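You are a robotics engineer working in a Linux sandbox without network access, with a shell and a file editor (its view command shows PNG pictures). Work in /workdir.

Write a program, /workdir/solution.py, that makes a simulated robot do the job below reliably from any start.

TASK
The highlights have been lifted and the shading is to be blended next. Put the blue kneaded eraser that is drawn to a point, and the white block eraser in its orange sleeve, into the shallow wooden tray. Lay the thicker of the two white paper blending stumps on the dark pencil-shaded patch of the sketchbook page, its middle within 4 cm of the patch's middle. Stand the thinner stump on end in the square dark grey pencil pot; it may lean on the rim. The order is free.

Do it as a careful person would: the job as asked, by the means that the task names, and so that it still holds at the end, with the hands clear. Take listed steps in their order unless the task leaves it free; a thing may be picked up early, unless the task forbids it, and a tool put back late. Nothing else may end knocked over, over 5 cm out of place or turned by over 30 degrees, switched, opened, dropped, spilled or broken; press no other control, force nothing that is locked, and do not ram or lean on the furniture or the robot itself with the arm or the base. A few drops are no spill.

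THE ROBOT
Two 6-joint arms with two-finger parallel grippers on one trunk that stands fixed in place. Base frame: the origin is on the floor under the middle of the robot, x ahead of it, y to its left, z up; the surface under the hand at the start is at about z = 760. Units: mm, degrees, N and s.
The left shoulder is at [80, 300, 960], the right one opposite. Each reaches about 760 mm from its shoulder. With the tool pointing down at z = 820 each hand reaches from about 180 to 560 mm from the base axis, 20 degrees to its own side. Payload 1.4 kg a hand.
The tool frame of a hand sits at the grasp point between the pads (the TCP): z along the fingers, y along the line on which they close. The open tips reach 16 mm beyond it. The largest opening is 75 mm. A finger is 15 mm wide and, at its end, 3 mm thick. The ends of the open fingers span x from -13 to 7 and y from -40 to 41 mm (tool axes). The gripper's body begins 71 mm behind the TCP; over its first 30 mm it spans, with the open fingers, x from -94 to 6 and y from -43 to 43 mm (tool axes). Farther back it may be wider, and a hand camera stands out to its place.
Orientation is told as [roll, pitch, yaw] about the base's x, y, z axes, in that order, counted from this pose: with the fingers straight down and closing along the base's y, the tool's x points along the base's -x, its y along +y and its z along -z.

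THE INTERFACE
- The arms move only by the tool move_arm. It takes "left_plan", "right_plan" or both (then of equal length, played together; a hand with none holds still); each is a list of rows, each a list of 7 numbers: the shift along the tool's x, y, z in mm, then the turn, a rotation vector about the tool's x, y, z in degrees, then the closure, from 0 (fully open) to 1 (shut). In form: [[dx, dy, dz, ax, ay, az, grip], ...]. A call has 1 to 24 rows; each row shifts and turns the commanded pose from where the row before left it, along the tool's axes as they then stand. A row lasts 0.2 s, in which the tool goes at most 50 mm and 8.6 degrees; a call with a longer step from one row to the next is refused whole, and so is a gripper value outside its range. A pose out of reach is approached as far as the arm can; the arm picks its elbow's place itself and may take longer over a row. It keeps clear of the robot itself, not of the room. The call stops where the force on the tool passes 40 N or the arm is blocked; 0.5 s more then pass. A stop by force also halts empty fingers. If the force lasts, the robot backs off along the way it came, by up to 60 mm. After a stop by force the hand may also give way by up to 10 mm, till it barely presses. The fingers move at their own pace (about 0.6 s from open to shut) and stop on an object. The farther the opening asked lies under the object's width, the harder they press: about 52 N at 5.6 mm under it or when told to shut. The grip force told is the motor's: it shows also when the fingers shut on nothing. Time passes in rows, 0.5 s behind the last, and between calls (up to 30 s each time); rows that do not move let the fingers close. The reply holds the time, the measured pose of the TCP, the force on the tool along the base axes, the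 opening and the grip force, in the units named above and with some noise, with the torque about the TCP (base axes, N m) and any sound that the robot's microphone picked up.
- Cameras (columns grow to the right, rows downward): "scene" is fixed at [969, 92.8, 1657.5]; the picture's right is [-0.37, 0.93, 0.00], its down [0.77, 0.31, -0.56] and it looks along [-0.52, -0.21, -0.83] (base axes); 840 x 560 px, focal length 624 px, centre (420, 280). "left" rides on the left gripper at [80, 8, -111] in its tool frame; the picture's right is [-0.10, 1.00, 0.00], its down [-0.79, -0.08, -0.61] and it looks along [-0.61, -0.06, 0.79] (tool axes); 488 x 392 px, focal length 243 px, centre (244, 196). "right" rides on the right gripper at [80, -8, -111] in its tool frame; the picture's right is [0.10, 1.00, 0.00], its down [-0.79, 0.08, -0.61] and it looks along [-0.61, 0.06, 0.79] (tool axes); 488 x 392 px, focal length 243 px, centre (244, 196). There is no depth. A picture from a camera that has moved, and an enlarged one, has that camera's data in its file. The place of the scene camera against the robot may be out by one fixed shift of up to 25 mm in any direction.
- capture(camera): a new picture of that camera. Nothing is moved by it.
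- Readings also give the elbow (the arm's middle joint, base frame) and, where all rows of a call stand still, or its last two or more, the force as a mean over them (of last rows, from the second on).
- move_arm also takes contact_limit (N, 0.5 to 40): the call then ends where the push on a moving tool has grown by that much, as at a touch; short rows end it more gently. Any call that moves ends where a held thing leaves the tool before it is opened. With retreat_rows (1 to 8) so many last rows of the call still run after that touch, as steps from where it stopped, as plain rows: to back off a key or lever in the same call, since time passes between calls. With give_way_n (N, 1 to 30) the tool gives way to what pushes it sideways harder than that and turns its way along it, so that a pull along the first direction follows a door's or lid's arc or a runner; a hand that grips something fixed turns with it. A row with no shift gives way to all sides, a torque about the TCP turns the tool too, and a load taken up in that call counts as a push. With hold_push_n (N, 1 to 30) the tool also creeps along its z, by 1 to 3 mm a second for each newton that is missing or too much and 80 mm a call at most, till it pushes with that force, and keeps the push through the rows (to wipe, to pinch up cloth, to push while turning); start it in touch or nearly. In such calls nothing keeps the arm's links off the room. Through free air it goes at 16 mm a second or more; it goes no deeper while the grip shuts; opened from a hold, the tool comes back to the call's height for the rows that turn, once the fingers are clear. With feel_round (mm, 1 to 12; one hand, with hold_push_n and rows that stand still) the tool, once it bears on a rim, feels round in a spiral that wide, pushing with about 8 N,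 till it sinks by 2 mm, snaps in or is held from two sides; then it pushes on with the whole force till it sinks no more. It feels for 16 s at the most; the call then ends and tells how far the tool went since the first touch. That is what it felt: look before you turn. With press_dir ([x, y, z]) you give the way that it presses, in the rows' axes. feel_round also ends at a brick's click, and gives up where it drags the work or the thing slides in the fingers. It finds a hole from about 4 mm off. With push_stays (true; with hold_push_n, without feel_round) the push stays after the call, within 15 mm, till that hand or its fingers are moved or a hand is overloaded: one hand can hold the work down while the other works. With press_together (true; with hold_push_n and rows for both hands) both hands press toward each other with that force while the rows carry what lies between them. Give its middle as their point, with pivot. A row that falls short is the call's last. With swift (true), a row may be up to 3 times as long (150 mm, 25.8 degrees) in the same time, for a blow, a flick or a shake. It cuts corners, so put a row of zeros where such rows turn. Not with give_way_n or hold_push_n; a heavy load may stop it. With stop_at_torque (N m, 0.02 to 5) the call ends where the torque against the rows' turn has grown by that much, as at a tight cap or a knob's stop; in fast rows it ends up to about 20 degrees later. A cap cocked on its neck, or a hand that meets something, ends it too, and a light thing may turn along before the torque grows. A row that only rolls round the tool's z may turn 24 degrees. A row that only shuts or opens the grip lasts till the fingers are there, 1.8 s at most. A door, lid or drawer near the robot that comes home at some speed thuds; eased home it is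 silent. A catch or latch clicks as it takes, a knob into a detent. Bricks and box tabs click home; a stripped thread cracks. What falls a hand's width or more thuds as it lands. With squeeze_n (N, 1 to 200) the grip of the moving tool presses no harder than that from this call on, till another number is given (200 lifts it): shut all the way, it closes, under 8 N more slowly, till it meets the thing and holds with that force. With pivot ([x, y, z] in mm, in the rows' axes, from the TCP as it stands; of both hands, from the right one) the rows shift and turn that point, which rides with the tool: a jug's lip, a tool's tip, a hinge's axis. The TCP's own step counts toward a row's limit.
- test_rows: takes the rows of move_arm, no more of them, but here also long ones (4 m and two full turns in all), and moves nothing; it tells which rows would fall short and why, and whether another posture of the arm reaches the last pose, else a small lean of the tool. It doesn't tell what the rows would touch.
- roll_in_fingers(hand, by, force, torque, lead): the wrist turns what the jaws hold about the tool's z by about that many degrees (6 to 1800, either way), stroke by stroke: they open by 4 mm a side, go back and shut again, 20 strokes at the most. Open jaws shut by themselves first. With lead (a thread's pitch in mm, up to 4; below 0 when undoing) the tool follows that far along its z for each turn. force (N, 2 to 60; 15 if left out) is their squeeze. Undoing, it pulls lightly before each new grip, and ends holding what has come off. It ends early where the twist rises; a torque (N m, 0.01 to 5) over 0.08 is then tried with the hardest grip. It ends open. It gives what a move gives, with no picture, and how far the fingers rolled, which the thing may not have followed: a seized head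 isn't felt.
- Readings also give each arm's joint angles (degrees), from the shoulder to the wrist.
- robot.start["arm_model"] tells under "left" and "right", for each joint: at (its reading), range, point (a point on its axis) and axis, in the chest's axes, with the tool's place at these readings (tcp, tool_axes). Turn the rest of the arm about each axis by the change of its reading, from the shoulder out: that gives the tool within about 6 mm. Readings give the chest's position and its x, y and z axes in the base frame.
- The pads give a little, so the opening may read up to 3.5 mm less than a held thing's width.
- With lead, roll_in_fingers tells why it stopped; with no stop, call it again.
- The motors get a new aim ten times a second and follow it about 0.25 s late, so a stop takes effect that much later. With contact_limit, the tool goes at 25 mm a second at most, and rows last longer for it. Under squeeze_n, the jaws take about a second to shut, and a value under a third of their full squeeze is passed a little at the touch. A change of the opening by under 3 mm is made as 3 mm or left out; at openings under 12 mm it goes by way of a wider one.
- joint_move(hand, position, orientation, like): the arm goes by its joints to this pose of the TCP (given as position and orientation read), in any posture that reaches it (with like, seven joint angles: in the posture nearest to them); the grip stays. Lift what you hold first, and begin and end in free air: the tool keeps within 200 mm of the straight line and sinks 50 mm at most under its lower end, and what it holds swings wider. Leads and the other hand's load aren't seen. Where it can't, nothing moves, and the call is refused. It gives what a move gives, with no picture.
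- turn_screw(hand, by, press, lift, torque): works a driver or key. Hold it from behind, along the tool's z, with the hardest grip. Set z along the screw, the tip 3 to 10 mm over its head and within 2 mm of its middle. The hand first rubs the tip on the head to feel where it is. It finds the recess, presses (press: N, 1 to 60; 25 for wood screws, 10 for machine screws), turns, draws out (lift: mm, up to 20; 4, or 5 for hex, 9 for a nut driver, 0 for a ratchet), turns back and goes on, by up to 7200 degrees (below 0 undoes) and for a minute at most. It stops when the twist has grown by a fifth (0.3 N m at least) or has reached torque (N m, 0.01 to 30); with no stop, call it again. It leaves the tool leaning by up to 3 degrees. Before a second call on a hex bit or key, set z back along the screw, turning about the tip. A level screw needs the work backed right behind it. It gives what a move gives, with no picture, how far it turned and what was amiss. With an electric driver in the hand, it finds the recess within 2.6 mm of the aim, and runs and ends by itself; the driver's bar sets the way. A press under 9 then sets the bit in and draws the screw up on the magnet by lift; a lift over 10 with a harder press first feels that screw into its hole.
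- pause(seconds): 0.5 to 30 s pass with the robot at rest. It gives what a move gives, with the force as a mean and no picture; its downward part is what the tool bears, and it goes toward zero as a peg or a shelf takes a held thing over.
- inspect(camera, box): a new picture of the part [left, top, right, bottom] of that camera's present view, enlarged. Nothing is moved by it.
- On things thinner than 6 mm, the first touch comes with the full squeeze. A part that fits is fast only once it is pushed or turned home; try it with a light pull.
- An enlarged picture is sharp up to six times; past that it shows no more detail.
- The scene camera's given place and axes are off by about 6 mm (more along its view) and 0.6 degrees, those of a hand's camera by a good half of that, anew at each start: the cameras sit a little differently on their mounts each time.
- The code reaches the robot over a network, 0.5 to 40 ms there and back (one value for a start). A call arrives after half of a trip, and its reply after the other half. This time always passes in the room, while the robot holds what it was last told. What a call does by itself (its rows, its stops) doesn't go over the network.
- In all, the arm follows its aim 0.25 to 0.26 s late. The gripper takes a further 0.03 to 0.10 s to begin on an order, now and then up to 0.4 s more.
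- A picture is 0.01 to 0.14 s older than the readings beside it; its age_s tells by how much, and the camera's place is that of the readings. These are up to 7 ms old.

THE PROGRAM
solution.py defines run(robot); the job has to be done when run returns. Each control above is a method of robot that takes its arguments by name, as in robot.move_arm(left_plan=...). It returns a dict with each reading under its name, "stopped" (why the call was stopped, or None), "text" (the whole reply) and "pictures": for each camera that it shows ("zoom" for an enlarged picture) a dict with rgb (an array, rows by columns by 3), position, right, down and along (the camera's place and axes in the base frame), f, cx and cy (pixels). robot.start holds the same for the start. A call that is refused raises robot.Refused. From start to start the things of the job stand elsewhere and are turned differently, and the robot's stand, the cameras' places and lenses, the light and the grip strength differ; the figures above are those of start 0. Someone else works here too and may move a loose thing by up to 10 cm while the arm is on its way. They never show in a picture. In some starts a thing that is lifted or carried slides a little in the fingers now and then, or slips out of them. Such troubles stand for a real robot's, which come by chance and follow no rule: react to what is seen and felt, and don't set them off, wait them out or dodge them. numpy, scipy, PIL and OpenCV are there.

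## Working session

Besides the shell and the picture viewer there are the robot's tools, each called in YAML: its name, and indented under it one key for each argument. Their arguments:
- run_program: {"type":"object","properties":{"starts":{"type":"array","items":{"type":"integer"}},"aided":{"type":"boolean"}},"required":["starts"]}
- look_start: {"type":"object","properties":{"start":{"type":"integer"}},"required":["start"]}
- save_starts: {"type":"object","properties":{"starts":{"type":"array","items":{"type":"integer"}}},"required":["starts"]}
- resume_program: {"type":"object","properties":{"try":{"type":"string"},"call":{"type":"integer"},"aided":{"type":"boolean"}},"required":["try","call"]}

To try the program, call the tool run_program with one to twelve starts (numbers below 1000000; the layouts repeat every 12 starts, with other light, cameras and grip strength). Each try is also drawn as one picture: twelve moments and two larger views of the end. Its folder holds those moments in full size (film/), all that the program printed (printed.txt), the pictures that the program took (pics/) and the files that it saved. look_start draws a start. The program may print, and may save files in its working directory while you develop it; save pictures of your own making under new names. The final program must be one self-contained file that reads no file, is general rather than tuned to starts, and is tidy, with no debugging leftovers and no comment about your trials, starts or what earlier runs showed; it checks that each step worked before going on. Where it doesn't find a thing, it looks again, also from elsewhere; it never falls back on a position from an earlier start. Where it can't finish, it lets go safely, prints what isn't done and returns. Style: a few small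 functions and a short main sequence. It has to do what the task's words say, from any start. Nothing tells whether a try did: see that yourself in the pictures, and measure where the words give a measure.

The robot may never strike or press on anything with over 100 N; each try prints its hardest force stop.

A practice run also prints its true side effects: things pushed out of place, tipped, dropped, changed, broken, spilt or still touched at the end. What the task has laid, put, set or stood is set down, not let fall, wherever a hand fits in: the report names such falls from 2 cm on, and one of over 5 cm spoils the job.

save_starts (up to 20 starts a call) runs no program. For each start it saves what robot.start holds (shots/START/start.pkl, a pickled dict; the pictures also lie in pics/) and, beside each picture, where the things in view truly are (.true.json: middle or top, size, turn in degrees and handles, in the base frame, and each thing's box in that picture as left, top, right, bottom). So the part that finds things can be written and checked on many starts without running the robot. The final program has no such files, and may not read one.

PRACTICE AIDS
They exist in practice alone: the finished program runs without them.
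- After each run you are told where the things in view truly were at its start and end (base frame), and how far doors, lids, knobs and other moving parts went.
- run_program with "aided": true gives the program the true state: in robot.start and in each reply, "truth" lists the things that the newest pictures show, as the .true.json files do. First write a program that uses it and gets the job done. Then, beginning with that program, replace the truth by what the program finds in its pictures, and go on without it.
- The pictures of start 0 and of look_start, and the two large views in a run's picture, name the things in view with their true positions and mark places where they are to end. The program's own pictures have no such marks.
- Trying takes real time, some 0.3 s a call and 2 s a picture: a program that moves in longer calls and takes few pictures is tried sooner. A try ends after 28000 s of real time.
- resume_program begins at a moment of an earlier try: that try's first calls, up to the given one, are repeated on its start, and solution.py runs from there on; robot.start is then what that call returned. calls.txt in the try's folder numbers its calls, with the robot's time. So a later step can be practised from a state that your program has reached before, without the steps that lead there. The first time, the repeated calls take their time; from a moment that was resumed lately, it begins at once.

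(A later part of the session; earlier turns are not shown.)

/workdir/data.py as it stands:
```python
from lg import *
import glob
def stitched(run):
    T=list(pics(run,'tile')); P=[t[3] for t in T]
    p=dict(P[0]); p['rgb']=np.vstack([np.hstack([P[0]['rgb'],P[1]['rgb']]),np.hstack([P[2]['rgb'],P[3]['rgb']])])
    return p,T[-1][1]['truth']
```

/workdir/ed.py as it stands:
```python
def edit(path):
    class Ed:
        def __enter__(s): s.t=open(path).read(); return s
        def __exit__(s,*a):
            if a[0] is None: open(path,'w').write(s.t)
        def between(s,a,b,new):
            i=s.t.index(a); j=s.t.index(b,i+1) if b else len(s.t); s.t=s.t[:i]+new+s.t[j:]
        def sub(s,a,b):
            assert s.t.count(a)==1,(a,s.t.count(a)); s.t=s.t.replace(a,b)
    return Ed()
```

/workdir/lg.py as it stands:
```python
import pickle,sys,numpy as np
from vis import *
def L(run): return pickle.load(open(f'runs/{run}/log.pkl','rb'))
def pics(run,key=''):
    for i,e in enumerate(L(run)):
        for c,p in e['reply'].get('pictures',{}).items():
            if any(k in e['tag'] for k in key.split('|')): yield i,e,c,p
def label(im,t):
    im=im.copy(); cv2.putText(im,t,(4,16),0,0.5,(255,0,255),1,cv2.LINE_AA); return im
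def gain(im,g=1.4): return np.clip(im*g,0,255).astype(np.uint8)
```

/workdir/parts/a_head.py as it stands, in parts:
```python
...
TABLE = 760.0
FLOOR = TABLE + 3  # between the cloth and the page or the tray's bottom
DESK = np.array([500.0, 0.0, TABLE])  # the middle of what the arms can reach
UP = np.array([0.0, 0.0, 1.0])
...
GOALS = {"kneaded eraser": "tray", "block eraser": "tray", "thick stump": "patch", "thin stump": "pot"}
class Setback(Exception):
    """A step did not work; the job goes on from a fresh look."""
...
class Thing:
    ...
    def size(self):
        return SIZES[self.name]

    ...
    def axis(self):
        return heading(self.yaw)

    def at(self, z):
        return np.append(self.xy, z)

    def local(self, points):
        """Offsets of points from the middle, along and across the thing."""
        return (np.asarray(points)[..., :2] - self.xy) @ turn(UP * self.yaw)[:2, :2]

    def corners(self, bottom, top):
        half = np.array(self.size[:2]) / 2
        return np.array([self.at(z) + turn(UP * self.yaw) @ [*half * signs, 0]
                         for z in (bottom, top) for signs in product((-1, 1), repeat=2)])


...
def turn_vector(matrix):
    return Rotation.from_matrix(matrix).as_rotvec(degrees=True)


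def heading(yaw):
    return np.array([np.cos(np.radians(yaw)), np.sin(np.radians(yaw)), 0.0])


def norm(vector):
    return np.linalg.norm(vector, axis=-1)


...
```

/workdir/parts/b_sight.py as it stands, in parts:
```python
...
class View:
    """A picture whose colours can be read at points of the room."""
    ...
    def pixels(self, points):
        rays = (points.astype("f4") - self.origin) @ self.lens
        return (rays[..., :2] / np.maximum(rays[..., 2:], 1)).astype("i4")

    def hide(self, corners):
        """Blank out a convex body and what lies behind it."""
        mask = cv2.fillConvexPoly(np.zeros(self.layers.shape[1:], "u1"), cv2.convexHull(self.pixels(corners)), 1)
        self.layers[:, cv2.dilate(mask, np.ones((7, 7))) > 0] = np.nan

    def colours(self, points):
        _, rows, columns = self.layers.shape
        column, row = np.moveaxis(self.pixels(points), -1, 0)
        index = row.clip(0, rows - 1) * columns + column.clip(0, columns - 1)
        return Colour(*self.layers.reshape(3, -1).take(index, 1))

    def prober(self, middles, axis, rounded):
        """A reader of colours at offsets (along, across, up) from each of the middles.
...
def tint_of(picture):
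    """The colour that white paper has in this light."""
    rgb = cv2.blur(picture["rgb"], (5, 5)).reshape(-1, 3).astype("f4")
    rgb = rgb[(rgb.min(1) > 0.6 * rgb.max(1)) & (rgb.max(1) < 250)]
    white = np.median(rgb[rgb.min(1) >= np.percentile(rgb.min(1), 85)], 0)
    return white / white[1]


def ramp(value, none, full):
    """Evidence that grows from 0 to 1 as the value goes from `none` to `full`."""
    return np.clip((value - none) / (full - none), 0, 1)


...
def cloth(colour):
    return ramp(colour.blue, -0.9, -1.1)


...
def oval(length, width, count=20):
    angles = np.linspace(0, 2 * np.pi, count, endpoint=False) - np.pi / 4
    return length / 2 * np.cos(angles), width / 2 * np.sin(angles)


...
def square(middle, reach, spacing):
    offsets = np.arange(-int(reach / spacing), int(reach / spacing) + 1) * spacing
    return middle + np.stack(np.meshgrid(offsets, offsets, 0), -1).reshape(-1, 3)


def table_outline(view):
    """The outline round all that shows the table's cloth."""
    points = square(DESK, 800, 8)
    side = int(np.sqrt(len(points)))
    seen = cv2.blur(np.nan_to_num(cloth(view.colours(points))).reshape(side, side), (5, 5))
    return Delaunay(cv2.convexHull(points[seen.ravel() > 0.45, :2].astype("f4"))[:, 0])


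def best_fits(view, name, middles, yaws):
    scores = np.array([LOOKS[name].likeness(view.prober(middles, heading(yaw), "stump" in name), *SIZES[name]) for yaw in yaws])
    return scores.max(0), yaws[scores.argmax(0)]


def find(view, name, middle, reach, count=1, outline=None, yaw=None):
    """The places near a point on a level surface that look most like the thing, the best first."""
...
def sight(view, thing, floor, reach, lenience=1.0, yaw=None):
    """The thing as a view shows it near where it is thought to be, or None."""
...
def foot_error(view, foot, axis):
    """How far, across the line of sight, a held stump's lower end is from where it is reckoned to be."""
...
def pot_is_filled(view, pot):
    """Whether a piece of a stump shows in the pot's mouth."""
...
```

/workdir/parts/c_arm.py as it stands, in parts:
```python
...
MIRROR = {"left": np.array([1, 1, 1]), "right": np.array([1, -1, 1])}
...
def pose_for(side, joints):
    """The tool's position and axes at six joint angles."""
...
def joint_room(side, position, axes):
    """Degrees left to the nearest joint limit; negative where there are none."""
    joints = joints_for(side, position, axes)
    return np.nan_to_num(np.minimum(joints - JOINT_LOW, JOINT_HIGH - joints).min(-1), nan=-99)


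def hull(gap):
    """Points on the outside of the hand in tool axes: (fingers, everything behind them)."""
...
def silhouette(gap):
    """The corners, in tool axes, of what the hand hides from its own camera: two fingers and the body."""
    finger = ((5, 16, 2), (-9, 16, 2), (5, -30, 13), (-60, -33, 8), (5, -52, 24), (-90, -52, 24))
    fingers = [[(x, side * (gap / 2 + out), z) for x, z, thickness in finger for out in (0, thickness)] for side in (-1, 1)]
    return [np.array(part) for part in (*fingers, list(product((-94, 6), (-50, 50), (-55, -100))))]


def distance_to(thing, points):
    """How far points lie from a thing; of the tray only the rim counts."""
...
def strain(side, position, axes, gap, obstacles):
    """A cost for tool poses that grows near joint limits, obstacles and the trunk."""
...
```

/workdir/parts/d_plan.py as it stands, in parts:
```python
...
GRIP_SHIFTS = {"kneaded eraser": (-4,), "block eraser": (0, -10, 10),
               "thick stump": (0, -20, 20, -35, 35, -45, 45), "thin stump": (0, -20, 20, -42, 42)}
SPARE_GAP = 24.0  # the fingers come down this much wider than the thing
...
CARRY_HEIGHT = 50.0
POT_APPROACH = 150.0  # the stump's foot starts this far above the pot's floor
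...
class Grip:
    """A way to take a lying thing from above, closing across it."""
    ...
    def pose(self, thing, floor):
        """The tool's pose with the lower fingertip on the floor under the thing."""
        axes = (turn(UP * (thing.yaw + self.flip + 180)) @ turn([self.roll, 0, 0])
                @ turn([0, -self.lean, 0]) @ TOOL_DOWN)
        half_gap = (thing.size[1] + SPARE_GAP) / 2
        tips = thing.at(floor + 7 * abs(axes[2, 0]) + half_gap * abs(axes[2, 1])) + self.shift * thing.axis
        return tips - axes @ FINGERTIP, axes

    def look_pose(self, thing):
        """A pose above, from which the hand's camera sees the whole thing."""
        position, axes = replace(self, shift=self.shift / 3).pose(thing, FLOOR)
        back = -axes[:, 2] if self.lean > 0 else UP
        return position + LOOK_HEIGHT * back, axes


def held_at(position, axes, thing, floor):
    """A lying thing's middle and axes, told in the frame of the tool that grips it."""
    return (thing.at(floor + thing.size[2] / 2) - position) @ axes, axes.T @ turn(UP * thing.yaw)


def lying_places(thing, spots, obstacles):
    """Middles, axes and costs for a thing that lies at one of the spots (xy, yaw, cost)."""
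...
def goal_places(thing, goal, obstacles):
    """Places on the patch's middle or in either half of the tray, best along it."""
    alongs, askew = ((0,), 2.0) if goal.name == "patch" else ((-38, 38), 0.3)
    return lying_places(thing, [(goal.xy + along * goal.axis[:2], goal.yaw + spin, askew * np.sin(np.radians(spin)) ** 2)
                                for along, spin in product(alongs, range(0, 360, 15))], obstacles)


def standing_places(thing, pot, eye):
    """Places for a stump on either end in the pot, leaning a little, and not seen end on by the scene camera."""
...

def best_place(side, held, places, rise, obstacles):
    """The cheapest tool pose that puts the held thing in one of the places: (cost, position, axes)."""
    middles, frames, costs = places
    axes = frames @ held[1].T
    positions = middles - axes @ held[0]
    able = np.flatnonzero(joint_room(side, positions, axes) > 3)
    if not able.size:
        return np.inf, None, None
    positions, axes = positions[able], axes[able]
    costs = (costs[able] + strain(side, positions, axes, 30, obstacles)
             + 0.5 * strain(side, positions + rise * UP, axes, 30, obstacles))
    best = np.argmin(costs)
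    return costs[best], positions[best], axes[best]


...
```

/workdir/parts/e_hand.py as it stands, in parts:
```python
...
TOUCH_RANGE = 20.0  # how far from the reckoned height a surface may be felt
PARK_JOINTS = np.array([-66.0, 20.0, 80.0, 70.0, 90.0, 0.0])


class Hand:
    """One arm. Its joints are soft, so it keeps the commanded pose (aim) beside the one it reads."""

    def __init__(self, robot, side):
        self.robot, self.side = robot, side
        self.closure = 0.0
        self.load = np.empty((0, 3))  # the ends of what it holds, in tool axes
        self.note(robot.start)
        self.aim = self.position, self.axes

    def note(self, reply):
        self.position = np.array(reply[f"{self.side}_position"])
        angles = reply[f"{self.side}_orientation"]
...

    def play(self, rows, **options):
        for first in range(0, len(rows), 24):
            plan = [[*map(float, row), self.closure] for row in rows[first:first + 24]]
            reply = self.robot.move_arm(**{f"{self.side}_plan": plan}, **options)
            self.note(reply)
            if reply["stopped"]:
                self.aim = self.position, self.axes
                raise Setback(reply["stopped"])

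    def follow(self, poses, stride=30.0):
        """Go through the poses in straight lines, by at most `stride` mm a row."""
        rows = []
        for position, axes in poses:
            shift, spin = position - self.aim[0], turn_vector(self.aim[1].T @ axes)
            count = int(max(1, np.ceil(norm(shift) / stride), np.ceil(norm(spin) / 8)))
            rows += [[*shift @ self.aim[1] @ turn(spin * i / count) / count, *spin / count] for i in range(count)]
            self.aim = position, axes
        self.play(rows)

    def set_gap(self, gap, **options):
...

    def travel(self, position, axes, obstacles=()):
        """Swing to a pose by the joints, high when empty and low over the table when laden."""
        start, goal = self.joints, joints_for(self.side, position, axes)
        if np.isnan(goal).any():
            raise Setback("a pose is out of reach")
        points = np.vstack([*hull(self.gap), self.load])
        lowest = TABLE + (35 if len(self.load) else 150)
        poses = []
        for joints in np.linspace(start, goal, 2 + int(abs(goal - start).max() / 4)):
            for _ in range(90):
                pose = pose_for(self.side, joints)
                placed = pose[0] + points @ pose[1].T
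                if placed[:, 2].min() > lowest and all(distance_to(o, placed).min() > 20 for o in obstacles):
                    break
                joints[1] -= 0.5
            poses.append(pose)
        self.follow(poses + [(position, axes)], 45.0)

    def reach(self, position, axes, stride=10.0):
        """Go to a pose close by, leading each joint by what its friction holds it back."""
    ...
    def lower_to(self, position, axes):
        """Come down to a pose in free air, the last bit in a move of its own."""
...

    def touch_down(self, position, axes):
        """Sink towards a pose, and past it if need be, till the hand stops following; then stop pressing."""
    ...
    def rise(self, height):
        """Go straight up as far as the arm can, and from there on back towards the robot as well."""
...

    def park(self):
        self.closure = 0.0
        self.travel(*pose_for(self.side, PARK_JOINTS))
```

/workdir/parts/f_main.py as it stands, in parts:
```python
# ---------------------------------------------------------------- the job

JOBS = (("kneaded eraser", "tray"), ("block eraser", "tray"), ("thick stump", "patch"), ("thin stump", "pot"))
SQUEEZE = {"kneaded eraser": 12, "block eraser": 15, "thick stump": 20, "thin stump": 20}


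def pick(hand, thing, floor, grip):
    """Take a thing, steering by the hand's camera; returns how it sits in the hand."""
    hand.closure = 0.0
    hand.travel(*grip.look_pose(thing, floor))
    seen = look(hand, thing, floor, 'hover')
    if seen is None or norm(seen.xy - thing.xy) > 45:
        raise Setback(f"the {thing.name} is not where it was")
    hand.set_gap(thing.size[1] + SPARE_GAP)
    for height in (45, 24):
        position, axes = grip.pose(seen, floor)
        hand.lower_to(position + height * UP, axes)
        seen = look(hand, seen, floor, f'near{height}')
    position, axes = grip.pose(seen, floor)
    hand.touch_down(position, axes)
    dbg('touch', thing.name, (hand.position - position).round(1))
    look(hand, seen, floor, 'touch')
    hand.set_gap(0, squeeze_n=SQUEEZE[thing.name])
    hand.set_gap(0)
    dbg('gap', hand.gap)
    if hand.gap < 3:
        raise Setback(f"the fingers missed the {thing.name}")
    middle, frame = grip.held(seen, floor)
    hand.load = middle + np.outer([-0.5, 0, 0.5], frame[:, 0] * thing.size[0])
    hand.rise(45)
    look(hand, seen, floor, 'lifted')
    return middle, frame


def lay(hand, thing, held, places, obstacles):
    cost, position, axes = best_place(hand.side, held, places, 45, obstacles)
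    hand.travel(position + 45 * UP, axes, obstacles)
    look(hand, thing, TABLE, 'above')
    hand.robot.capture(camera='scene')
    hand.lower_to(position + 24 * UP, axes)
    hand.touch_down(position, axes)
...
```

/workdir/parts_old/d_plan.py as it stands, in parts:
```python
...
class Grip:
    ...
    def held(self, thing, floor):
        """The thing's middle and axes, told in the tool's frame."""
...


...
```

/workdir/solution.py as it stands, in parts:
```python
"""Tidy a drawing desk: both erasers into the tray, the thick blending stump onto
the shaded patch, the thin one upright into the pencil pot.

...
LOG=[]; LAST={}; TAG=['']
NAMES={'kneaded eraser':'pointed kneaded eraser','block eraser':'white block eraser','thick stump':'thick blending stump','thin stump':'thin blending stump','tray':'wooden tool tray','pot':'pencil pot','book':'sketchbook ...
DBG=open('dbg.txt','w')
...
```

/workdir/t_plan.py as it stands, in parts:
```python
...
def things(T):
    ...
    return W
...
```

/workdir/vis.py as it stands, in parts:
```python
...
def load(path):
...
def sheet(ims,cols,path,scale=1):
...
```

```bash
cd /workdir && python - <<'E'
from ed import edit
with edit('parts/e_hand.py') as e:
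    e.sub('''    def __init__(self, robot, side):
        self.robot, self.side = robot, side
        self.closure = 0.0
        self.load = np.empty((0, 3))  # the ends of what it holds, in tool axes
''','''    def __init__(self, robot, side, tint):
        self.robot, self.side, self.tint = robot, side, tint
        self.closure = 0.0
        self.load = None
''')
    e.sub('''class Hand:''','''Load = namedtuple("Load", "held points source")  # how a thing sits in the hand, and the pose that took it


class Hand:''')
    e.sub("PARK_JOINTS = np.array([-66.0, 20.0, 80.0, 70.0, 90.0, 0.0])\n\n\n","PARK_JOINTS = np.array([-66.0, 20.0, 80.0, 70.0, 90.0, 0.0])\n\n")
    e.between('    def play(','    def follow(','''    def view(self):
        view = View(self.robot.capture(camera=self.side)["pictures"][self.side], self.tint)
        for part in silhouette(self.gap):
            view.hide(self.position + part @ self.axes.T)
        return view

    def play(self, rows, **options):
        for first in range(0, len(rows), 24):
            plan = [[*map(float, row), self.closure] for row in rows[first:first + 24]]
            try:
                reply = self.robot.move_arm(**{f"{self.side}_plan": plan}, **options)
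            except self.robot.Refused as refusal:
                reply = {**self.robot.pause(seconds=0.5), "stopped": str(refusal)}
            self.note(reply)
            if reply["stopped"] or (self.load and self.gap < 2):
                self.aim = self.position, self.axes
                raise Setback(reply["stopped"] or "it slipped from the fingers")

''')
    e.sub('''        points = np.vstack([*hull(self.gap), self.load])
        lowest = TABLE + (35 if len(self.load) else 150)
''','''        points = np.vstack([*hull(self.gap), *(self.load.points if self.load else ())])
        lowest = TABLE + (40 if self.load else 150)
        margins = [(other, 45 if other.size[2] > 50 else 20) for other in obstacles]
''')
    e.sub("all(distance_to(o, placed).min() > 20 for o in obstacles)","all(distance_to(o, placed).min() > margin for o, margin in margins)")
    e.between('    def park(',None,'''    def let_go(self):
        """Open slowly, so that nothing is flicked or rolled, and lift the hand clear."""
        self.load, gap = None, self.gap
        self.set_gap(gap + 8)
        self.set_gap(max(gap, 6) + 21)
        self.rise(110)

    def set_down(self, position, axes, obstacles):
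        self.travel(position + CARRY_HEIGHT * UP, axes, obstacles)
        self.lower_to(position + 24 * UP, axes)
        self.touch_down(position, axes)
        self.let_go()

    def park(self):
        self.closure = 0.0
        if abs(self.joints - PARK_JOINTS).max() > 8:
            self.travel(*pose_for(self.side, PARK_JOINTS))


''')
open('parts/f_desk.py','w').write('''# ---------------------------------------------------------------- keeping track of the desk

LOOKOUT_JOINTS = [np.array([swing, 12.0, 100.0, 55.0, 90.0, 0.0]) for swing in (-5, 25, 55)]


class Desk:
    """Where the things are, in the frame in which the hands move."""

    def __init__(self, robot):
        self.robot = robot
        self.tint = tint_of(robot.start["pictures"]["scene"])
        self.hands = {side: Hand(robot, side, self.tint) for side in MIRROR}
        self.things, self.view, self.outline = {}, None, None
        self.laid, self.arrived = set(), set()  # let go at its goal; seen there
        self.doubted = []  # sightings that a closer look did not bear out
        self.shift, self.shifts = np.zeros(2), []  # how far the scene camera is out

    def obstacles(self, name):
        return [thing for thing in self.things.values() if thing.name not in (name, "patch")]

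    def overview(self):
        """The scene camera's picture, put together from four enlarged quarters."""
        rows, columns = np.array(self.robot.start["pictures"]["scene"]["rgb"].shape[:2]) // 2
        tiles = [[self.robot.inspect(camera="scene", box=[int(edge) for edge in (left, top, left + columns, top + rows)])
                  ["pictures"]["zoom"] for left in (0, columns)] for top in (0, rows)]
        rgb = np.vstack([np.hstack([tile["rgb"] for tile in row]) for row in tiles])
        return View({**tiles[0][0], "rgb": rgb, "position": tiles[0][0]["position"] + np.append(self.shift, 0)}, self.tint)

    def reframe(self, shift):
        for thing in self.things.values():
            thing.xy = thing.xy + shift - self.shift
        self.shift = shift

    def settle(self):
        """Go back from what the last posture saw to what all postures agree on."""
        if self.shifts:
            self.reframe(np.median(self.shifts, 0))

    def locate(self, view, name, middle=DESK, reach=400):
        """The best sighting of a thing anywhere on the table, or None."""
        found = find(view, name, np.append(middle[:2], FLOOR), reach, 3, self.outline)
        twin = self.things.get("thick stump") if name == "thin stump" else None
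        for thing in found:
            thing.score *= 0.65 ** sum(other.name == name and norm(other.xy - thing.xy) < 30 for other in self.doubted)
        found = [thing for thing in found if thing.score > LOOKS[name].least
                 and not (twin and (abs(twin.local(thing.xy)) < [60, 18]).all())]
        return max(found, key=lambda thing: thing.score, default=None)

    def at_goal(self, thing):
        goal = self.things.get(GOALS[thing.name])
        if goal is None or goal.name == "pot":
            return False
        if goal.name == "patch":
            return norm(thing.xy - goal.xy) < 28
        return (abs(goal.local(thing.xy)) < np.array(goal.size[:2]) / 2 - 12).all()

    def survey(self):
        """With the arms out of the way, find every thing and see which have arrived."""
        for hand in self.hands.values():
            with suppress(Setback):
                hand.park()
        self.settle()
        self.view = view = self.overview()
        self.outline = table_outline(view)
        for name in ("headphones", "tray", "patch", "pot"):
            if seen := self.locate(view, name):
                self.things[name] = seen
        pot = self.things.get("pot")
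        filled = pot is not None and pot_is_filled(view, pot)
        if pot:
            view.hide(pot.corners(TABLE, TABLE + pot.size[2]))
        for name, goal in GOALS.items():
            self.things.pop(name, None)
            seen = None
            if name in self.laid and goal != "pot":
                seen = sight(view, replace(self.things[goal], name=name), FLOOR, 70, lenience=0.6)
            if not (seen and self.at_goal(seen)) and not (goal == "pot" and filled and name in self.laid):
                seen = self.locate(view, name)
            if seen:
                self.things[name] = seen
        self.arrived = {name for name, goal in GOALS.items()
                        if (self.at_goal(self.things[name]) if name in self.things else goal == "pot" and filled)}

    def is_done(self, name):
        """What fell into its place is laid again, unless it is out of the fingers' way in the pot."""
        return name in self.arrived and (name in self.laid or GOALS[name] == "pot")

    def search(self, name):
        """Look over the table with the hands' cameras for a thing that the scene camera does not show."""
        for hand in self.hands.values():
            for joints in LOOKOUT_JOINTS:
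                hand.travel(*pose_for(hand.side, joints))
                if seen := self.locate(hand.view(), name, hand.position, 300):
                    self.things[name] = seen
                    return
            hand.park()
        raise Setback(f"the {name} is nowhere to be seen")

    def check(self, hand, name):
        """Look at a thing with a hand's camera; returns the camera's place if the thing is where it was thought."""
        known, view = self.things[name], hand.view()
        seen = sight(view, known, FLOOR, 40) or sight(view, known, FLOOR, 130)
        if seen is None:
            self.doubted.append(known)
            raise Setback(f"the {name} is not where it was")
        offset = seen.xy - known.xy
        in_place = norm(offset) < (35 if self.shifts else 50) and abs(seen.yaw - known.yaw) < 25
        if in_place:
            self.reframe(self.shift + offset)
            self.shifts.append(self.shift)
        self.things[name] = seen
        return view.origin if in_place else None


''')
open('parts/g_main.py','w').write('''# ---------------------------------------------------------------- the job

SQUEEZE = {"kneaded eraser": 12, "block eraser": 15, "thick stump": 20, "thin stump": 20}
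GAP_WHEN_HELD = {"kneaded eraser": (3, 28), "block eraser": (9, 26), "thick stump": (8.8, 14), "thin stump": (4.5, 8.8)}
ATTEMPTS = 6


def places_for(desk, name):
    """Where a thing may end, and from what height it is brought down there."""
    thing, goal = desk.things[name], desk.things[GOALS[name]]
    if goal.name == "pot":
        return standing_places(thing, goal, desk.view.origin), POT_APPROACH
    return goal_places(thing, goal, desk.obstacles(name)), CARRY_HEIGHT


def halfway_places(desk, name):
    """Free places on the cloth from which the thing can be taken to its goal with a plain grip."""
    thing, obstacles = desk.things[name], desk.obstacles(name)
    onward, grip = choose_grip(thing, *places_for(desk, name), obstacles, anywhere=True)
    middles, spots = square(DESK, 300, 25), []
    footprint = np.meshgrid(np.linspace(-1, 1, 11) * (thing.size[0] / 2 + 25), np.linspace(-40, 40, 7))
    for yaw in range(0, 360, 20) if grip else ():
        free = np.nan_to_num(cloth(desk.view.prober(middles, heading(yaw), False)(*footprint, 0))).mean(-1)
        position, axes = grip.pose(Thing(name, np.zeros(2), yaw), FLOOR)
        costs = 20 * (1 - free) + strain(grip.side, middles * [1, 1, 0] + position, axes[None], 32, obstacles)
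        spots += [(middles[i, :2], yaw + flip, onward + costs[i])
                  for i in np.argsort(costs)[:12] if free[i] > 0.9 for flip in (0, 180)]
    return lying_places(thing, spots, obstacles) if spots else None


def plan(desk, name):
    """A grip for the thing, and places to lay it halfway if its goal is awkward to reach in one go."""
    thing, obstacles = desk.things[name], desk.obstacles(name)
    cost, grip = choose_grip(thing, *places_for(desk, name), obstacles)
    if cost > 3.5 and (halfway := halfway_places(desk, name)):
        detour, other_grip = choose_grip(thing, halfway, CARRY_HEIGHT, obstacles)
        if detour + 1 < cost:
            return other_grip, halfway
    if grip is None:
        raise Setback(f"neither hand can take the {name} there")
    return grip, None


def approach(desk, name):
    """Bring a hand over the thing, planning anew if it has been moved meanwhile."""
    for _ in range(4):
        grip, halfway = plan(desk, name)
        hand = desk.hands[grip.side]
        for other in desk.hands.values():
            if other is not hand:
                other.park()
        hand.travel(*grip.look_pose(desk.things[name]))
        eye = desk.check(hand, name)
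        thing = desk.things[name]
        if eye is not None and joint_room(grip.side, *grip.pose(thing, FLOOR)) > 0:
            return hand, grip, eye, halfway
    raise Setback(f"the {name} does not stay within reach")


def pick(hand, thing, grip, eye):
    """Come down over the thing, steering by the hand's camera, feel for what it lies on, and take it."""
    hand.set_gap(thing.size[1] + SPARE_GAP)
    for height in (45, 24):
        position, axes = grip.pose(thing, FLOOR)
        hand.lower_to(position + height * UP, axes)
        view = hand.view()
        seen = sight(view, thing, FLOOR, 15, lenience=0.9, yaw=thing.yaw)
        if seen and (abs(thing.local(seen.xy)) < [20, 11]).all():
            thing, eye = seen, view.origin
    position, axes = grip.pose(thing, FLOOR)
    hand.touch_down(position, axes)
    # The camera's ray to the thing ends at the height that was felt.
    floor = FLOOR + hand.position[2] - position[2]
    ray = thing.at(FLOOR + thing.size[2] / 2) - eye
    thing = replace(thing, xy=thing.xy + ray[:2] * (floor - FLOOR) / ray[2])
    position, axes = grip.pose(thing, floor)
    if norm(position - hand.position) > 6:
        hand.rise(10)
        hand.lower_to(position + 8 * UP, axes)
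        hand.touch_down(position, axes)
    source = hand.position, hand.axes
    hand.set_gap(0, squeeze_n=SQUEEZE[thing.name])
    hand.set_gap(0)
    if not GAP_WHEN_HELD[thing.name][0] < hand.gap < GAP_WHEN_HELD[thing.name][1]:
        raise Setback(f"the fingers did not close on the {thing.name}")
    middle, axes = held_at(*source, thing, floor)
    hand.load = Load((middle, axes), middle + np.outer(np.linspace(-0.5, 0.5, 7), axes[:, 0] * thing.size[0]), source)
    hand.rise(CARRY_HEIGHT)


def destination(desk, hand, name, places, rise):
    _, position, axes = best_place(hand.side, hand.load.held, places, rise, desk.obstacles(name), hand.axes)
    if position is None:
        raise Setback(f"the hand cannot set the {name} down there")
    return position, axes


def lay(desk, hand, name):
    """Look at the goal from over its near end, and set the thing down on it."""
    for _ in range(4):
        position, axes = destination(desk, hand, name, *places_for(desk, name))
        lookout = desk.things[GOALS[name]].at(position[2] + CARRY_HEIGHT) + 35 * axes[:, 0] * [1, 1, 0]
        if not np.isfinite(strain(hand.side, lookout, axes, 30, desk.obstacles(name))):
            lookout = position + CARRY_HEIGHT * UP
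        hand.travel(lookout, axes, desk.obstacles(name))
        if desk.check(hand, GOALS[name]) is not None:
            return hand.set_down(*destination(desk, hand, name, *places_for(desk, name)), desk.obstacles(name))
    raise Setback(f"the {GOALS[name]} does not stay in place")


def hover_over_pot(desk, hand, name):
    """Hold the stump upright over the pot; returns the pose that stands it inside, and a view of both."""
    for _ in range(4):
        position, axes = destination(desk, hand, name, *places_for(desk, name))
        hand.travel(position + POT_APPROACH * UP, axes, desk.obstacles(name))
        hand.reach(position + POT_APPROACH * UP, axes)
        known, view = desk.things["pot"], desk.overview()
        seen = sight(view, known, TABLE, 130, lenience=0.75)
        if seen is None:
            break
        desk.things["pot"] = seen
        if norm(seen.xy - known.xy) < 15:
            return position + np.append(seen.xy - known.xy, 0), axes, view
    raise Setback("the pot is not where it was")


def stand(desk, hand, name):
    """Steer the stump's foot into the pot by the scene camera, and let go once it bears on the bottom."""
    position, axes, view = hover_over_pot(desk, hand, name)
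    foot, top = sorted(hand.load.points[[0, -1]], key=lambda end: (axes @ end)[2])
    upward = (top - foot) / norm(top - foot)
    for height in (POT_APPROACH, 112):
        if height != POT_APPROACH:
            hand.lower_to(position + height * UP, axes)
            view = desk.overview()
        error = foot_error(view, hand.position + hand.axes @ foot, hand.axes @ upward)
        if error is not None:
            position, foot = position - error, foot + error @ hand.axes
            hand.reach(position + height * UP, axes)
    hand.lower_to(position + 24 * UP, axes)
    hand.touch_down(position - 4 * UP, axes)
    hand.rise(2)
    hand.let_go()


def transfer(desk, name):
    for needed in (GOALS[name], name):
        if needed not in desk.things:
            desk.search(needed)
    desk.laid.discard(name)
    hand, grip, eye, halfway = approach(desk, name)
    pick(hand, desk.things[name], grip, eye)
    desk.settle()
    if halfway:
        return hand.set_down(*destination(desk, hand, name, halfway, CARRY_HEIGHT), desk.obstacles(name))
    (stand if GOALS[name] == "pot" else lay)(desk, hand, name)
    desk.laid.add(name)


def back_off(desk, name):
    """After a setback, put back what a hand still holds, and lift it clear."""
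    for hand in desk.hands.values():
        with suppress(Setback):
            if hand.load:
                hand.set_gap(0)
                hand.rise(max(0, TABLE + 140 - (hand.position + hand.load.points @ hand.axes.T)[:, 2].min()))
                hand.set_down(*hand.load.source, desk.obstacles(name))
        with suppress(Setback):
            if hand.load or hand.position[2] < TABLE + 100:
                hand.let_go()


def run(robot):
    desk = Desk(robot)
    desk.survey()
    for name in [name for _ in range(2) for name in GOALS for _ in range(ATTEMPTS // 2)]:
        if desk.is_done(name):
            continue
        try:
            transfer(desk, name)
        except Setback as setback:
            print(f"Setback with the {name}: {setback}")
            back_off(desk, name)
        desk.survey()
    for name, goal in GOALS.items():
        print(f"The {name} is at the {goal}." if name in desk.arrived else f"Not done: the {name} is not at the {goal}.")
''')
with edit('parts/d_plan.py') as e:
    e.between('def best_place(',None,'''def best_place(side, held, places, rise, obstacles, like=None):
    """The cheapest tool pose that puts the held thing in one of the places: (cost, position, axes)."""
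    middles, frames, costs = places
    axes = frames @ held[1].T
    positions = middles - axes @ held[0]
    able = joint_room(side, positions, axes) > 3
    if able.any():
        positions, axes = positions[able], axes[able]
        costs = (costs[able] + strain(side, positions, axes, 30, obstacles)
                 + 0.5 * strain(side, positions + rise * UP, axes, 30, obstacles))
        if like is not None:
            costs += norm(turn_vector(like.T @ axes)) / 300
        best = np.argmin(costs)
        if np.isfinite(costs[best]):
            return costs[best], positions[best], axes[best]
    return np.inf, None, None


def choose_grip(thing, places, rise, obstacles, anywhere=False):
    """The grip, of either hand, that best serves taking the thing and setting it down: (cost, grip).

    With `anywhere`, the thing counts as lying wherever it is easy to take.
    """
    leans = (0, 10, -10, 20, 30, 40) + ((-18, -25) if thing.name == "thin stump" else ())
    gap = thing.size[1] + SPARE_GAP
    ranked = []
    for values in product(MIRROR, GRIP_SHIFTS[thing.name], (0, 180), leans, (0, -6, 6, -12, 12)):
        grip = Grip(*values)
        cost = (grip.lean / 30) ** 2 + (grip.roll / 7) ** 2 + (grip.shift / 45) ** 2
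        if not anywhere:
            cost += (strain(grip.side, *grip.pose(thing, FLOOR), gap, obstacles)
                     + 0.5 * strain(grip.side, *grip.look_pose(thing), gap, obstacles))
        ranked.append((cost, grip))
    best_cost, best = np.inf, None
    for cost, grip in sorted(ranked, key=lambda entry: entry[0]):
        if cost >= best_cost:
            break
        cost += best_place(grip.side, held_at(*grip.pose(thing, FLOOR), thing, FLOOR), places, rise, obstacles)[0]
        if cost < best_cost:
            best_cost, best = cost, grip
    return best_cost, best


''')
E
git init -q . 2>/dev/null; mv parts/f_main.py parts_old/f_main_old.py
cat > prog.py <<'E'
for _f in ('a_head','b_sight','c_arm','d_plan','e_hand','f_desk','g_main'): exec(compile(open(f'/workdir/parts/{_f}.py').read(),_f,'exec'))
E
cat > t_survey.py <<'E'
from data import *
from prog import *
import time
class R:
    def __init__(s,run):
        LL=L(run); s.start=dict(next(e for e in reversed(LL) if 'left_position' in e['reply'])['reply']); s.start['pictures']=LL[0]['reply']['pictures']
        s.t=[t[3] for t in pics(run,'tile')]; s.k=0; s.T=LL[-1]['truth']
    def inspect(s,**k):
        s.k+=1; return {'pictures':{'zoom':s.t[(s.k-1)%4]}}
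if __name__=='__main__':
  for s in sys.argv[1:] or range(120,132):
    r=R(f'009_start{s}'); d=Desk(r); t0=time.time(); d.survey(); t1=time.time()-t0
    d.reframe(np.array(r.T['tray']['centre'][:2])-d.things['tray'].xy); d.shifts=[d.shift]; d.survey()
    print(int(s)%12,f'{t1:.1f}s',d.arrived,' '.join(f'{n[:5]} {t.score:.2f}'+(f' {norm(t.xy-r.T[n]["centre"][:2]):.0f}' if n in r.T else f' {t.xy.round()}') for n,t in d.things.items()))
    o=''
    for n in GOALS:
        t0=time.time()
        try:
            c,_=choose_grip(d.things[n],*places_for(d,n),d.obstacles(n))
            g,h=plan(d,n); o+=f'   {c:.1f} '+' '.join(map(str,vars(g).values()))
            if h:
                c,p,a=best_place(g.side,held_at(*g.pose(d.things[n],FLOOR),d.things[n],FLOOR),h,50,d.obstacles(n)); o+=f' RELAY {c:.1f} {p.round()}'
        except Setback as e: o+=f'   {e}'
        o+=f' {time.time()-t0:.0f}s'
        if n=='kneaded eraser': d.things[n].xy=d.things['tray'].xy+38*d.things['tray'].axis[:2]
    print(o,flush=True)
E
python t_survey.py
```

```text
0 5.7s set() headp 1.00 [ 815. -175.] tray 0.93 2 patch 0.89 [ 388. -211.] pot 0.89 6 knead 0.90 11 block 1.00 4 thick 0.75 271 thin  1.00 4
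   0.0 right -4 180 0 0 0s   0.2 left 0 180 10 0 1s   0.0 right 0 0 0 0 2s   inf left 0 0 30 0 RELAY 2.3 [498.  10. 779.] 6s
1 5.7s set() tray 0.97 2 patch 0.92 [ 385. -202.] pot 0.93 3 knead 0.97 2 block 1.00 1 thick 0.85 5 thin  0.72 2
   0.0 right -4 180 0 0 0s   0.1 left 10 0 0 0 1s   0.0 right 0 180 0 0 2s   1.9 left 42 180 0 0 2s
2 6.9s set() headp 1.00 [ 732. -139.] tray 1.00 2 patch 1.00 [ 338. -201.] pot 0.94 2 knead 0.95 2 block 1.00 4 thick 0.76 6 thin  0.95 0
   0.0 right -4 180 0 0 0s   0.1 left 10 0 0 0 1s   0.0 right 0 180 0 0 2s   4.3 left -42 180 30 -6 7s
3 6.8s set() headp 1.00 [ 821. -107.] tray 1.00 4 patch 1.00 [ 385. -156.] pot 0.81 5 knead 1.00 5 block 0.95 5 thick 0.80 10 thin  1.00 4
   0.0 right -4 180 0 0 0s   0.0 left 0 180 0 0 1s   0.0 right 0 180 0 0 2s   2.3 left 42 180 -10 0 3s
4 5.9s set() headp 1.00 [580. 322.] tray 0.95 5 patch 0.99 [610.  93.] pot 0.92 2 knead 1.00 5 block 0.87 6 thick 0.86 9 thin  0.99 10
   1.0 left -4 180 30 0 0s   0.0 right 0 180 0 0 1s   3.5 right 45 0 40 0 2s   2.1 left -42 0 0 0 2s
5 7.3s set() headp 1.00 [ 830. -104.] tray 0.99 0 patch 1.00 [ 385. -155.] pot 1.00 1 knead 1.00 7 block 1.00 1 thick 0.87 12 thin  1.00 2
   0.0 right -4 180 0 0 0s   0.1 left -10 180 0 0 1s   0.0 right 0 180 0 0 2s   2.6 left 42 180 0 -6 4s
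6 7.3s set() headp 1.00 [809. -91.] tray 0.97 3 patch 1.00 [ 387. -154.] pot 1.00 7 knead 1.00 5 block 1.00 4 thick 0.87 9 thin  1.00 4
   0.0 right -4 180 0 0 0s   0.2 left 10 0 0 0 1s   0.0 right 0 180 0 0 2s   1.9 left 42 180 -10 0 3s
7 6.0s set() headp 1.00 [ 788. -100.] tray 1.00 1 patch 0.89 [ 386. -207.] pot 0.95 6 knead 0.91 6 block 1.00 6 thick 0.87 10 thin  1.00 6
   0.0 right -4 180 0 0 0s   0.2 left 0 0 10 0 1s   0.0 right 0 180 0 0 2s   4.9 left 20 0 20 0 RELAY 2.1 [349. -59. 780.] 7s
8 6.2s set() tray 1.00 1 patch 1.00 [ 381. -147.] pot 0.76 10 knead 1.00 6 block 1.00 4 thick 0.81 11 thin  0.92 9
   0.0 right -4 180 0 0 0s   0.1 left -10 180 0 0 1s   0.0 right 0 180 0 0 2s   7.5 left 0 180 10 0 RELAY 2.0 [473. 179. 780.] 7s
9 5.5s set() headp 0.96 [ 761. -108.] tray 0.91 4 patch 1.00 [ 533. -135.] pot 0.68 7 knead 1.00 9 block 1.00 5 thick 0.90 10 thin  1.00 3
   0.3 right -4 0 -10 0 0s   0.1 left 0 0 0 0 1s   0.1 right 0 180 10 0 2s   3.3 left -42 0 0 6 3s
10 6.2s set() tray 0.98 1 patch 0.89 [ 386. -104.] pot 0.98 3 knead 0.99 3 block 1.00 4 thick 0.87 6 thin  1.00 6
   0.2 right -4 180 0 0 0s   0.1 left 10 0 0 0 1s   0.0 right 0 180 0 0 2s   1.9 left 42 180 0 0 4s
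11 6.3s set() headp 0.72 [739.  12.] tray 0.93 2 patch 0.89 [331. -99.] pot 0.86 4 knead 1.00 6 block 1.00 3 thick 0.87 7 thin  1.00 5
   0.0 right -4 180 0 0 0s   0.1 left -10 180 0 0 1s   0.0 right 0 180 0 0 2s   1.8 left -42 0 0 0 4s
```

```bash
cd /workdir && cat > t_tmp.py <<'E'
from t_survey import *
r=R('009_start120'); d=Desk(r); d.survey()
d.reframe(np.array(r.T['tray']['centre'][:2])-d.things['tray'].xy); d.shifts=[d.shift]; d.survey()
p,T=stitched('009_start120'); ims=[]
for t in find(d.view,'thick stump',np.append(DESK[:2],FLOOR),400,4,d.outline):
    print(t); u=d.view.pixels(t.at(768)); im=gain(p['rgb'],1.3).copy()
    for s in (-1,1): cv2.circle(im,tuple(map(int,d.view.pixels(t.at(769)+s*72*t.axis))),4,(255,0,255),1)
    ims.append(im[max(0,u[1]-130):u[1]+130,max(0,u[0]-130):u[0]+130])
sheet(ims,4,'v/a.png',1.5)
print(r.T['thick stump'])
E
python t_tmp.py
```

```text
Thing(name='thick stump', xy=array([ 238.25, -163.5 ]), yaw=np.float64(107.58620689655172), score=np.float32(0.74706197))
Thing(name='thick stump', xy=array([ 455. , -334.5]), yaw=np.float64(0.0), score=np.float32(0.7259567))
Thing(name='thick stump', xy=array([ 556.55, -223.35]), yaw=np.float64(91.44827586206897), score=np.float32(0.36759666))
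Thing(name='thick stump', xy=array([653.75, -97.5 ]), yaw=np.float64(13.62758620689655), score=np.float32(0.36335003))
{'centre': [460.0, -320.0, 771.0], 'yaw': -180.0, 'tilt': 0, 'foot_top_z': [765.0, 777.0]}
```

View /workdir/v/a.png

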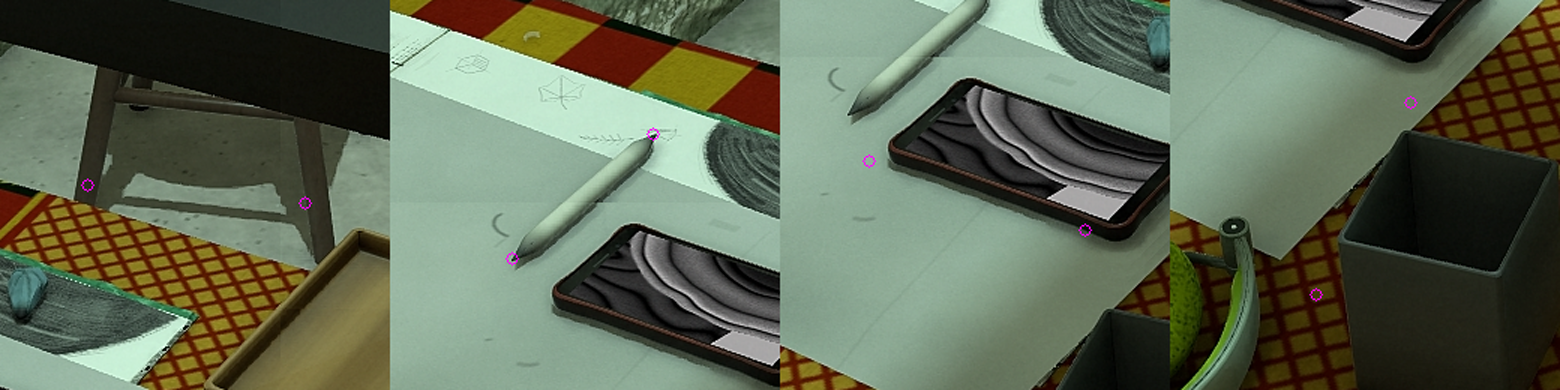

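```bash
cd /workdir && python - <<'E'
from ed import edit
with edit('parts/b_sight.py') as e:
    e.sub("return ramp(colour.blue, -0.9, -1.1)","return ramp(colour.blue, -1.0, -1.2)")
    e.between('def table_outline','def best_fits','''def table_outline(view):
    """The outline round the stretches of the table's cloth."""
    points = square(DESK, 800, 4)
    side = int(np.sqrt(len(points)))
    seen = np.nan_to_num(cloth(view.colours(points))).reshape(side, side) > 0.5
    seen = cv2.morphologyEx(cv2.medianBlur(seen.astype("u1"), 3), cv2.MORPH_OPEN, np.ones((7, 7)))
    seen = cv2.dilate(seen, np.ones((5, 5)))
    return Delaunay(cv2.convexHull(points[seen.ravel() > 0, :2].astype("f4"))[:, 0])


''')
E
cat > t_tmp.py <<'E'
from data import *
from prog import *
ims=[]
for s in range(120,132):
    p,T=stitched(f'009_start{s}'); v=View(p,tint_of(p)); ol=table_outline(v)
    im=gain(top(p,100,1000,-800,500,760,3.0),1.3).copy()
    cv2.polylines(im,[((ol.points[:,::-1]-[-800,100])/3).astype('i4')],True,(255,0,255),1)
    ims.append(im)
sheet(ims,4,'v/a.png')
E
python t_tmp.py
```

```text
(no output)
```

View /workdir/v/a.png

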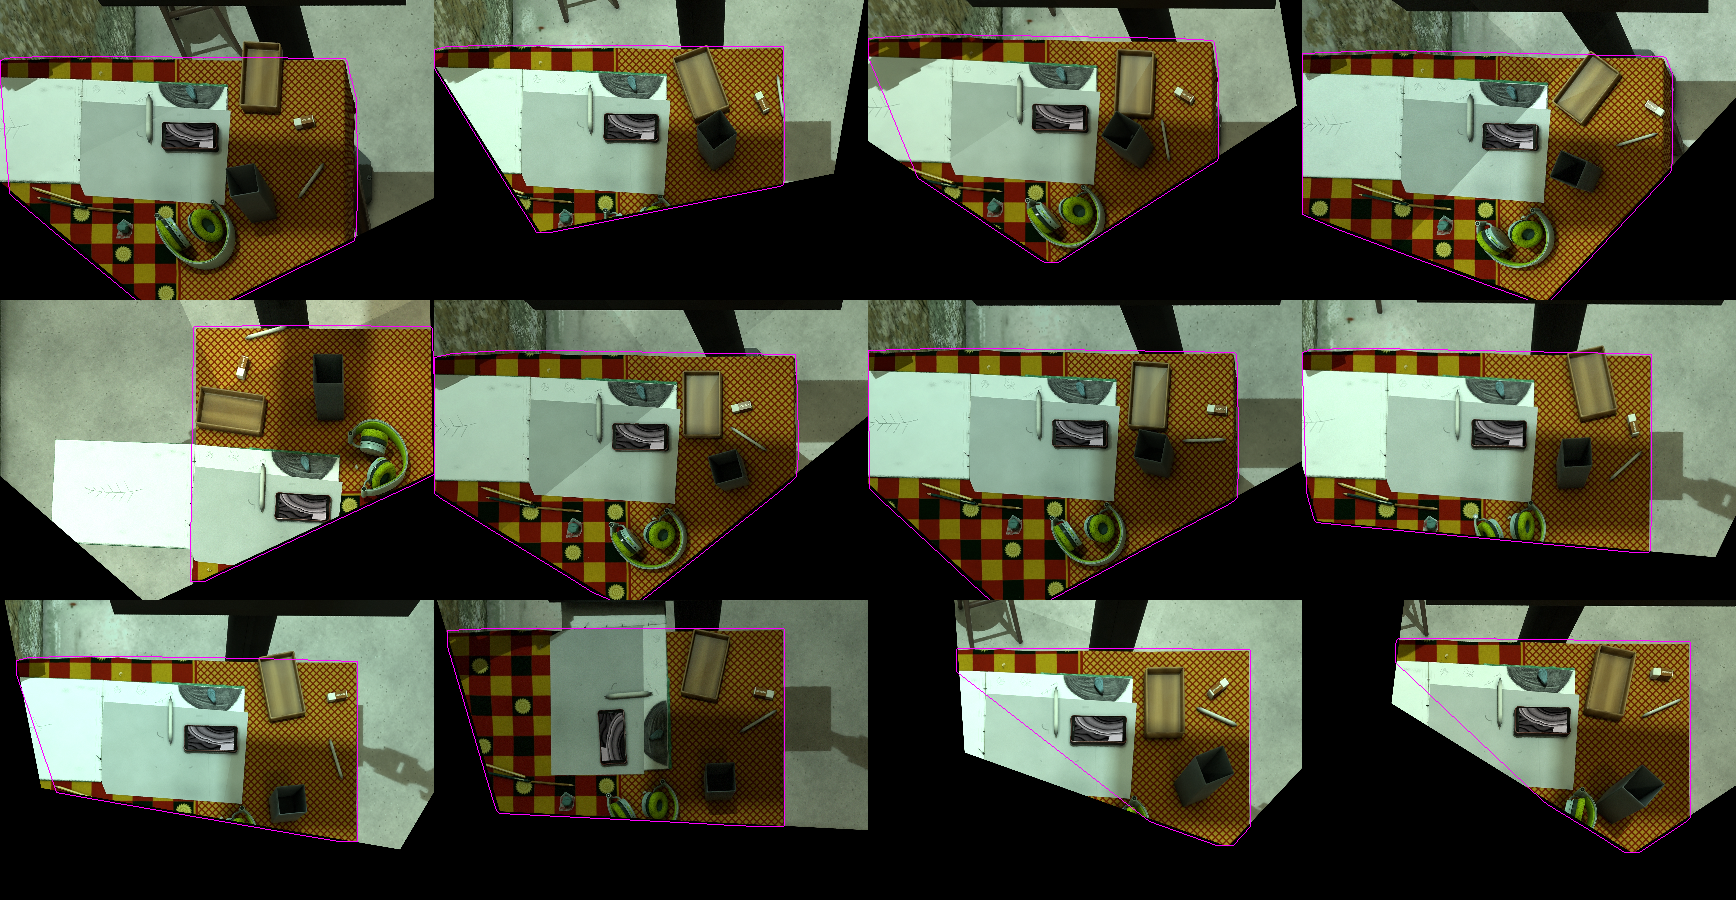

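```bash
cd /workdir && python - <<'E'
from ed import edit
with edit('parts/b_sight.py') as e:
    e.sub('''    seen = cv2.dilate(seen, np.ones((5, 5)))
    return Delaunay(cv2.convexHull(points[seen.ravel() > 0, :2].astype("f4"))[:, 0])
''','''    points = points[cv2.dilate(seen, np.ones((5, 5))).ravel() > 0, :2]
    return Delaunay(cv2.convexHull(np.vstack([points, points + [400, 0]]).astype("f4"))[:, 0])
''')
    e.sub('"""The outline round the stretches of the table\'s cloth."""','"""The outline round the table\'s cloth, drawn out to the far side, where the picture may end early."""')
with edit('parts/f_desk.py') as e:
    pass
with edit('parts/g_main.py') as e:
    e.sub('''    middles, spots = square(DESK, 300, 25), []
''','''    middles, spots = square(DESK, 300, 25), []
    middles = middles[(desk.outline.find_simplex(middles[:, None, :2] + np.transpose(oval(170, 170))) >= 0).all(-1)]
''')
    e.sub("if detour + 1 < cost:","if detour + 0.5 < cost:")
E
cat > parts/x_dev.py <<'E'
# dev only
import pickle, sys, time
LOG=[]; LAST={}
NAMES={'kneaded eraser':'pointed kneaded eraser','block eraser':'white block eraser','thick stump':'thick blending stump','thin stump':'thin blending stump','tray':'wooden tool tray','pot':'pencil pot','book':'sketchbook','phone':'mobile phone'}
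DBG=open('dbg.txt','w'); CUR=['']
def dbg(*a): print(len(LOG)-1,*a,file=DBG,flush=True)
def stack():
    f=sys._getframe(2); o=[]
    while f and f.f_code.co_name!='run':
        if f.f_code.co_name[0] not in '<_' and f.f_code.co_name not in('f','w','keep'): o.append(f.f_code.co_name)
        f=f.f_back
    return '/'.join(o[::-1])
class Spy:
    def __init__(s,r): s.r=r; s.start=r.start; s.Refused=r.Refused; s.keep('start',{},r.start)
    def keep(s,n,k,rep):
        T={t['name']:t for t in rep.get('truth') or []}
        for a,b in NAMES.items():
            if b in T:
                t={x:y for x,y in T[b].items() if x not in('name','size')}
                if a in LAST and a!=CUR[0] and norm(np.subtract(t['centre'],LAST[a]['centre']))>4: dbg('MOVED',a,np.subtract(t['centre'],LAST[a]['centre']),stack())
                LAST[a]=t
        LOG.append(dict(call=n,args=k,tag=stack()+':'+CUR[0],truth=dict(LAST),reply={a:b for a,b in rep.items() if a not in('truth','text')}))
        if rep.get('stopped'): dbg('STOP',rep['stopped'],stack())
    def __getattr__(s,n):
        def f(**k):
            rep=getattr(s.r,n)(**k); s.keep(n,k,rep); return rep
        return f
def tell(t):
    if t is None: return 'None'
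    if t.name in LAST:
        T=LAST[t.name]; u=Thing(t.name,np.array(T['centre'][:2]),T.get('yaw',t.yaw)); d=u.local(t.xy)
        return f'{t.name[:5]} {t.score:.2f} ({d[0]:.0f},{d[1]:.0f},{(t.yaw-u.yaw+45)%90-45:.0f})'
    return f'{t.name[:5]} {t.score:.2f} {t.xy.round()} {t.yaw:.0f}'
def wrap(owner,name,after):
    g=getattr(owner,name) if owner else globals()[name]
    def w(*a,**k):
        r=g(*a,**k); after(r,*a,**k); return r
    if owner: setattr(owner,name,w)
    else: globals()[name]=w
wrap(None,'sight',lambda r,v,t,*a,**k: dbg(' sight',stack().split('/')[-1],tell(r)))
wrap(None,'foot_error',lambda r,v,f,a: dbg(' foot',None if r is None else r.round(),f.round(),LAST.get('thin stump')))
wrap(None,'plan',lambda r,d,n: dbg('plan',n,*vars(r[0]).values(),'RELAY' if r[1] else ''))
wrap(Desk,'survey',lambda r,d: dbg('survey',d.shift.round(),sorted(x[:5] for x in d.arrived),'|'.join(tell(t) for t in d.things.values())))
wrap(Hand,'touch_down',lambda r,h,p,a: dbg(' touch',(h.position-p).round(),h.gap))
wrap(None,'pick',lambda r,h,*a: dbg(' gap',h.gap))
_transfer=transfer
def transfer(desk,name):
    CUR[0]=name
    try: _transfer(desk,name)
    except Setback as e: dbg('SETBACK',e); raise
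_run=run
def run(robot):
    try: _run(Spy(robot))
    finally:
        for n in GOALS:
            if n in LAST:
                T=LAST[n]; g=LAST.get(GOALS[n])
                dbg('end',n,Thing('tray',np.array(g['centre'][:2]),g['yaw']).local(T['centre']).round() if g else T['centre'],T['centre'][2],T.get('tilt'))
        pickle.dump(LOG,open('log.pkl','wb'))
E
cat > build.sh <<'E'
cd /workdir; cat parts/{a_head,b_sight,c_arm,d_plan,e_hand,f_desk,g_main}.py > solution.py
[ "$1" = dev ] && cat parts/x_dev.py >> solution.py
python -m py_compile solution.py; wc -l solution.py
E
bash build.sh dev; df -h /workdir | tail -1; python t_survey.py 120 122 127 128
```

```text
1098 solution.py
/dev/vda        252G  2.4G   79G   3% /
0 7.0s set() headp 1.00 [ 815. -175.] tray 0.93 2 patch 0.89 [ 388. -211.] pot 0.89 6 knead 0.90 11 block 1.00 4 thick 0.73 15 thin  1.00 4
   0.0 right -4 180 0 0 0s   0.2 left 0 180 10 0 1s   0.0 right 0 180 0 0 2s   inf left 0 0 30 0 RELAY 2.3 [498.  10. 779.] 6s
2 7.1s set() headp 1.00 [ 732. -139.] tray 1.00 2 patch 1.00 [ 338. -201.] pot 0.94 2 knead 0.95 2 block 1.00 4 thick 0.76 6 thin  0.95 0
   0.0 right -4 180 0 0 0s   0.1 left 10 0 0 0 1s   0.0 right 0 180 0 0 2s   4.3 left -42 180 30 -6 7s
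7 6.0s set() headp 1.00 [ 788. -100.] tray 1.00 1 patch 0.89 [ 386. -207.] pot 0.95 6 knead 0.91 6 block 1.00 6 thick 0.87 10 thin  1.00 6
   0.0 right -4 180 0 0 0s   0.2 left 0 0 10 0 1s   0.0 right 0 180 0 0 2s   4.9 left 20 0 20 0 RELAY 2.1 [349. -59. 780.] 6s
8 6.1s set() tray 1.00 1 patch 1.00 [ 381. -147.] pot 0.76 10 knead 1.00 6 block 1.00 4 thick 0.81 11 thin  0.92 9
   0.0 right -4 180 0 0 0s   0.1 left -10 180 0 0 1s   0.0 right 0 180 0 0 2s   7.5 left 0 180 10 0 RELAY 2.0 [473. 179. 780.] 6s
```

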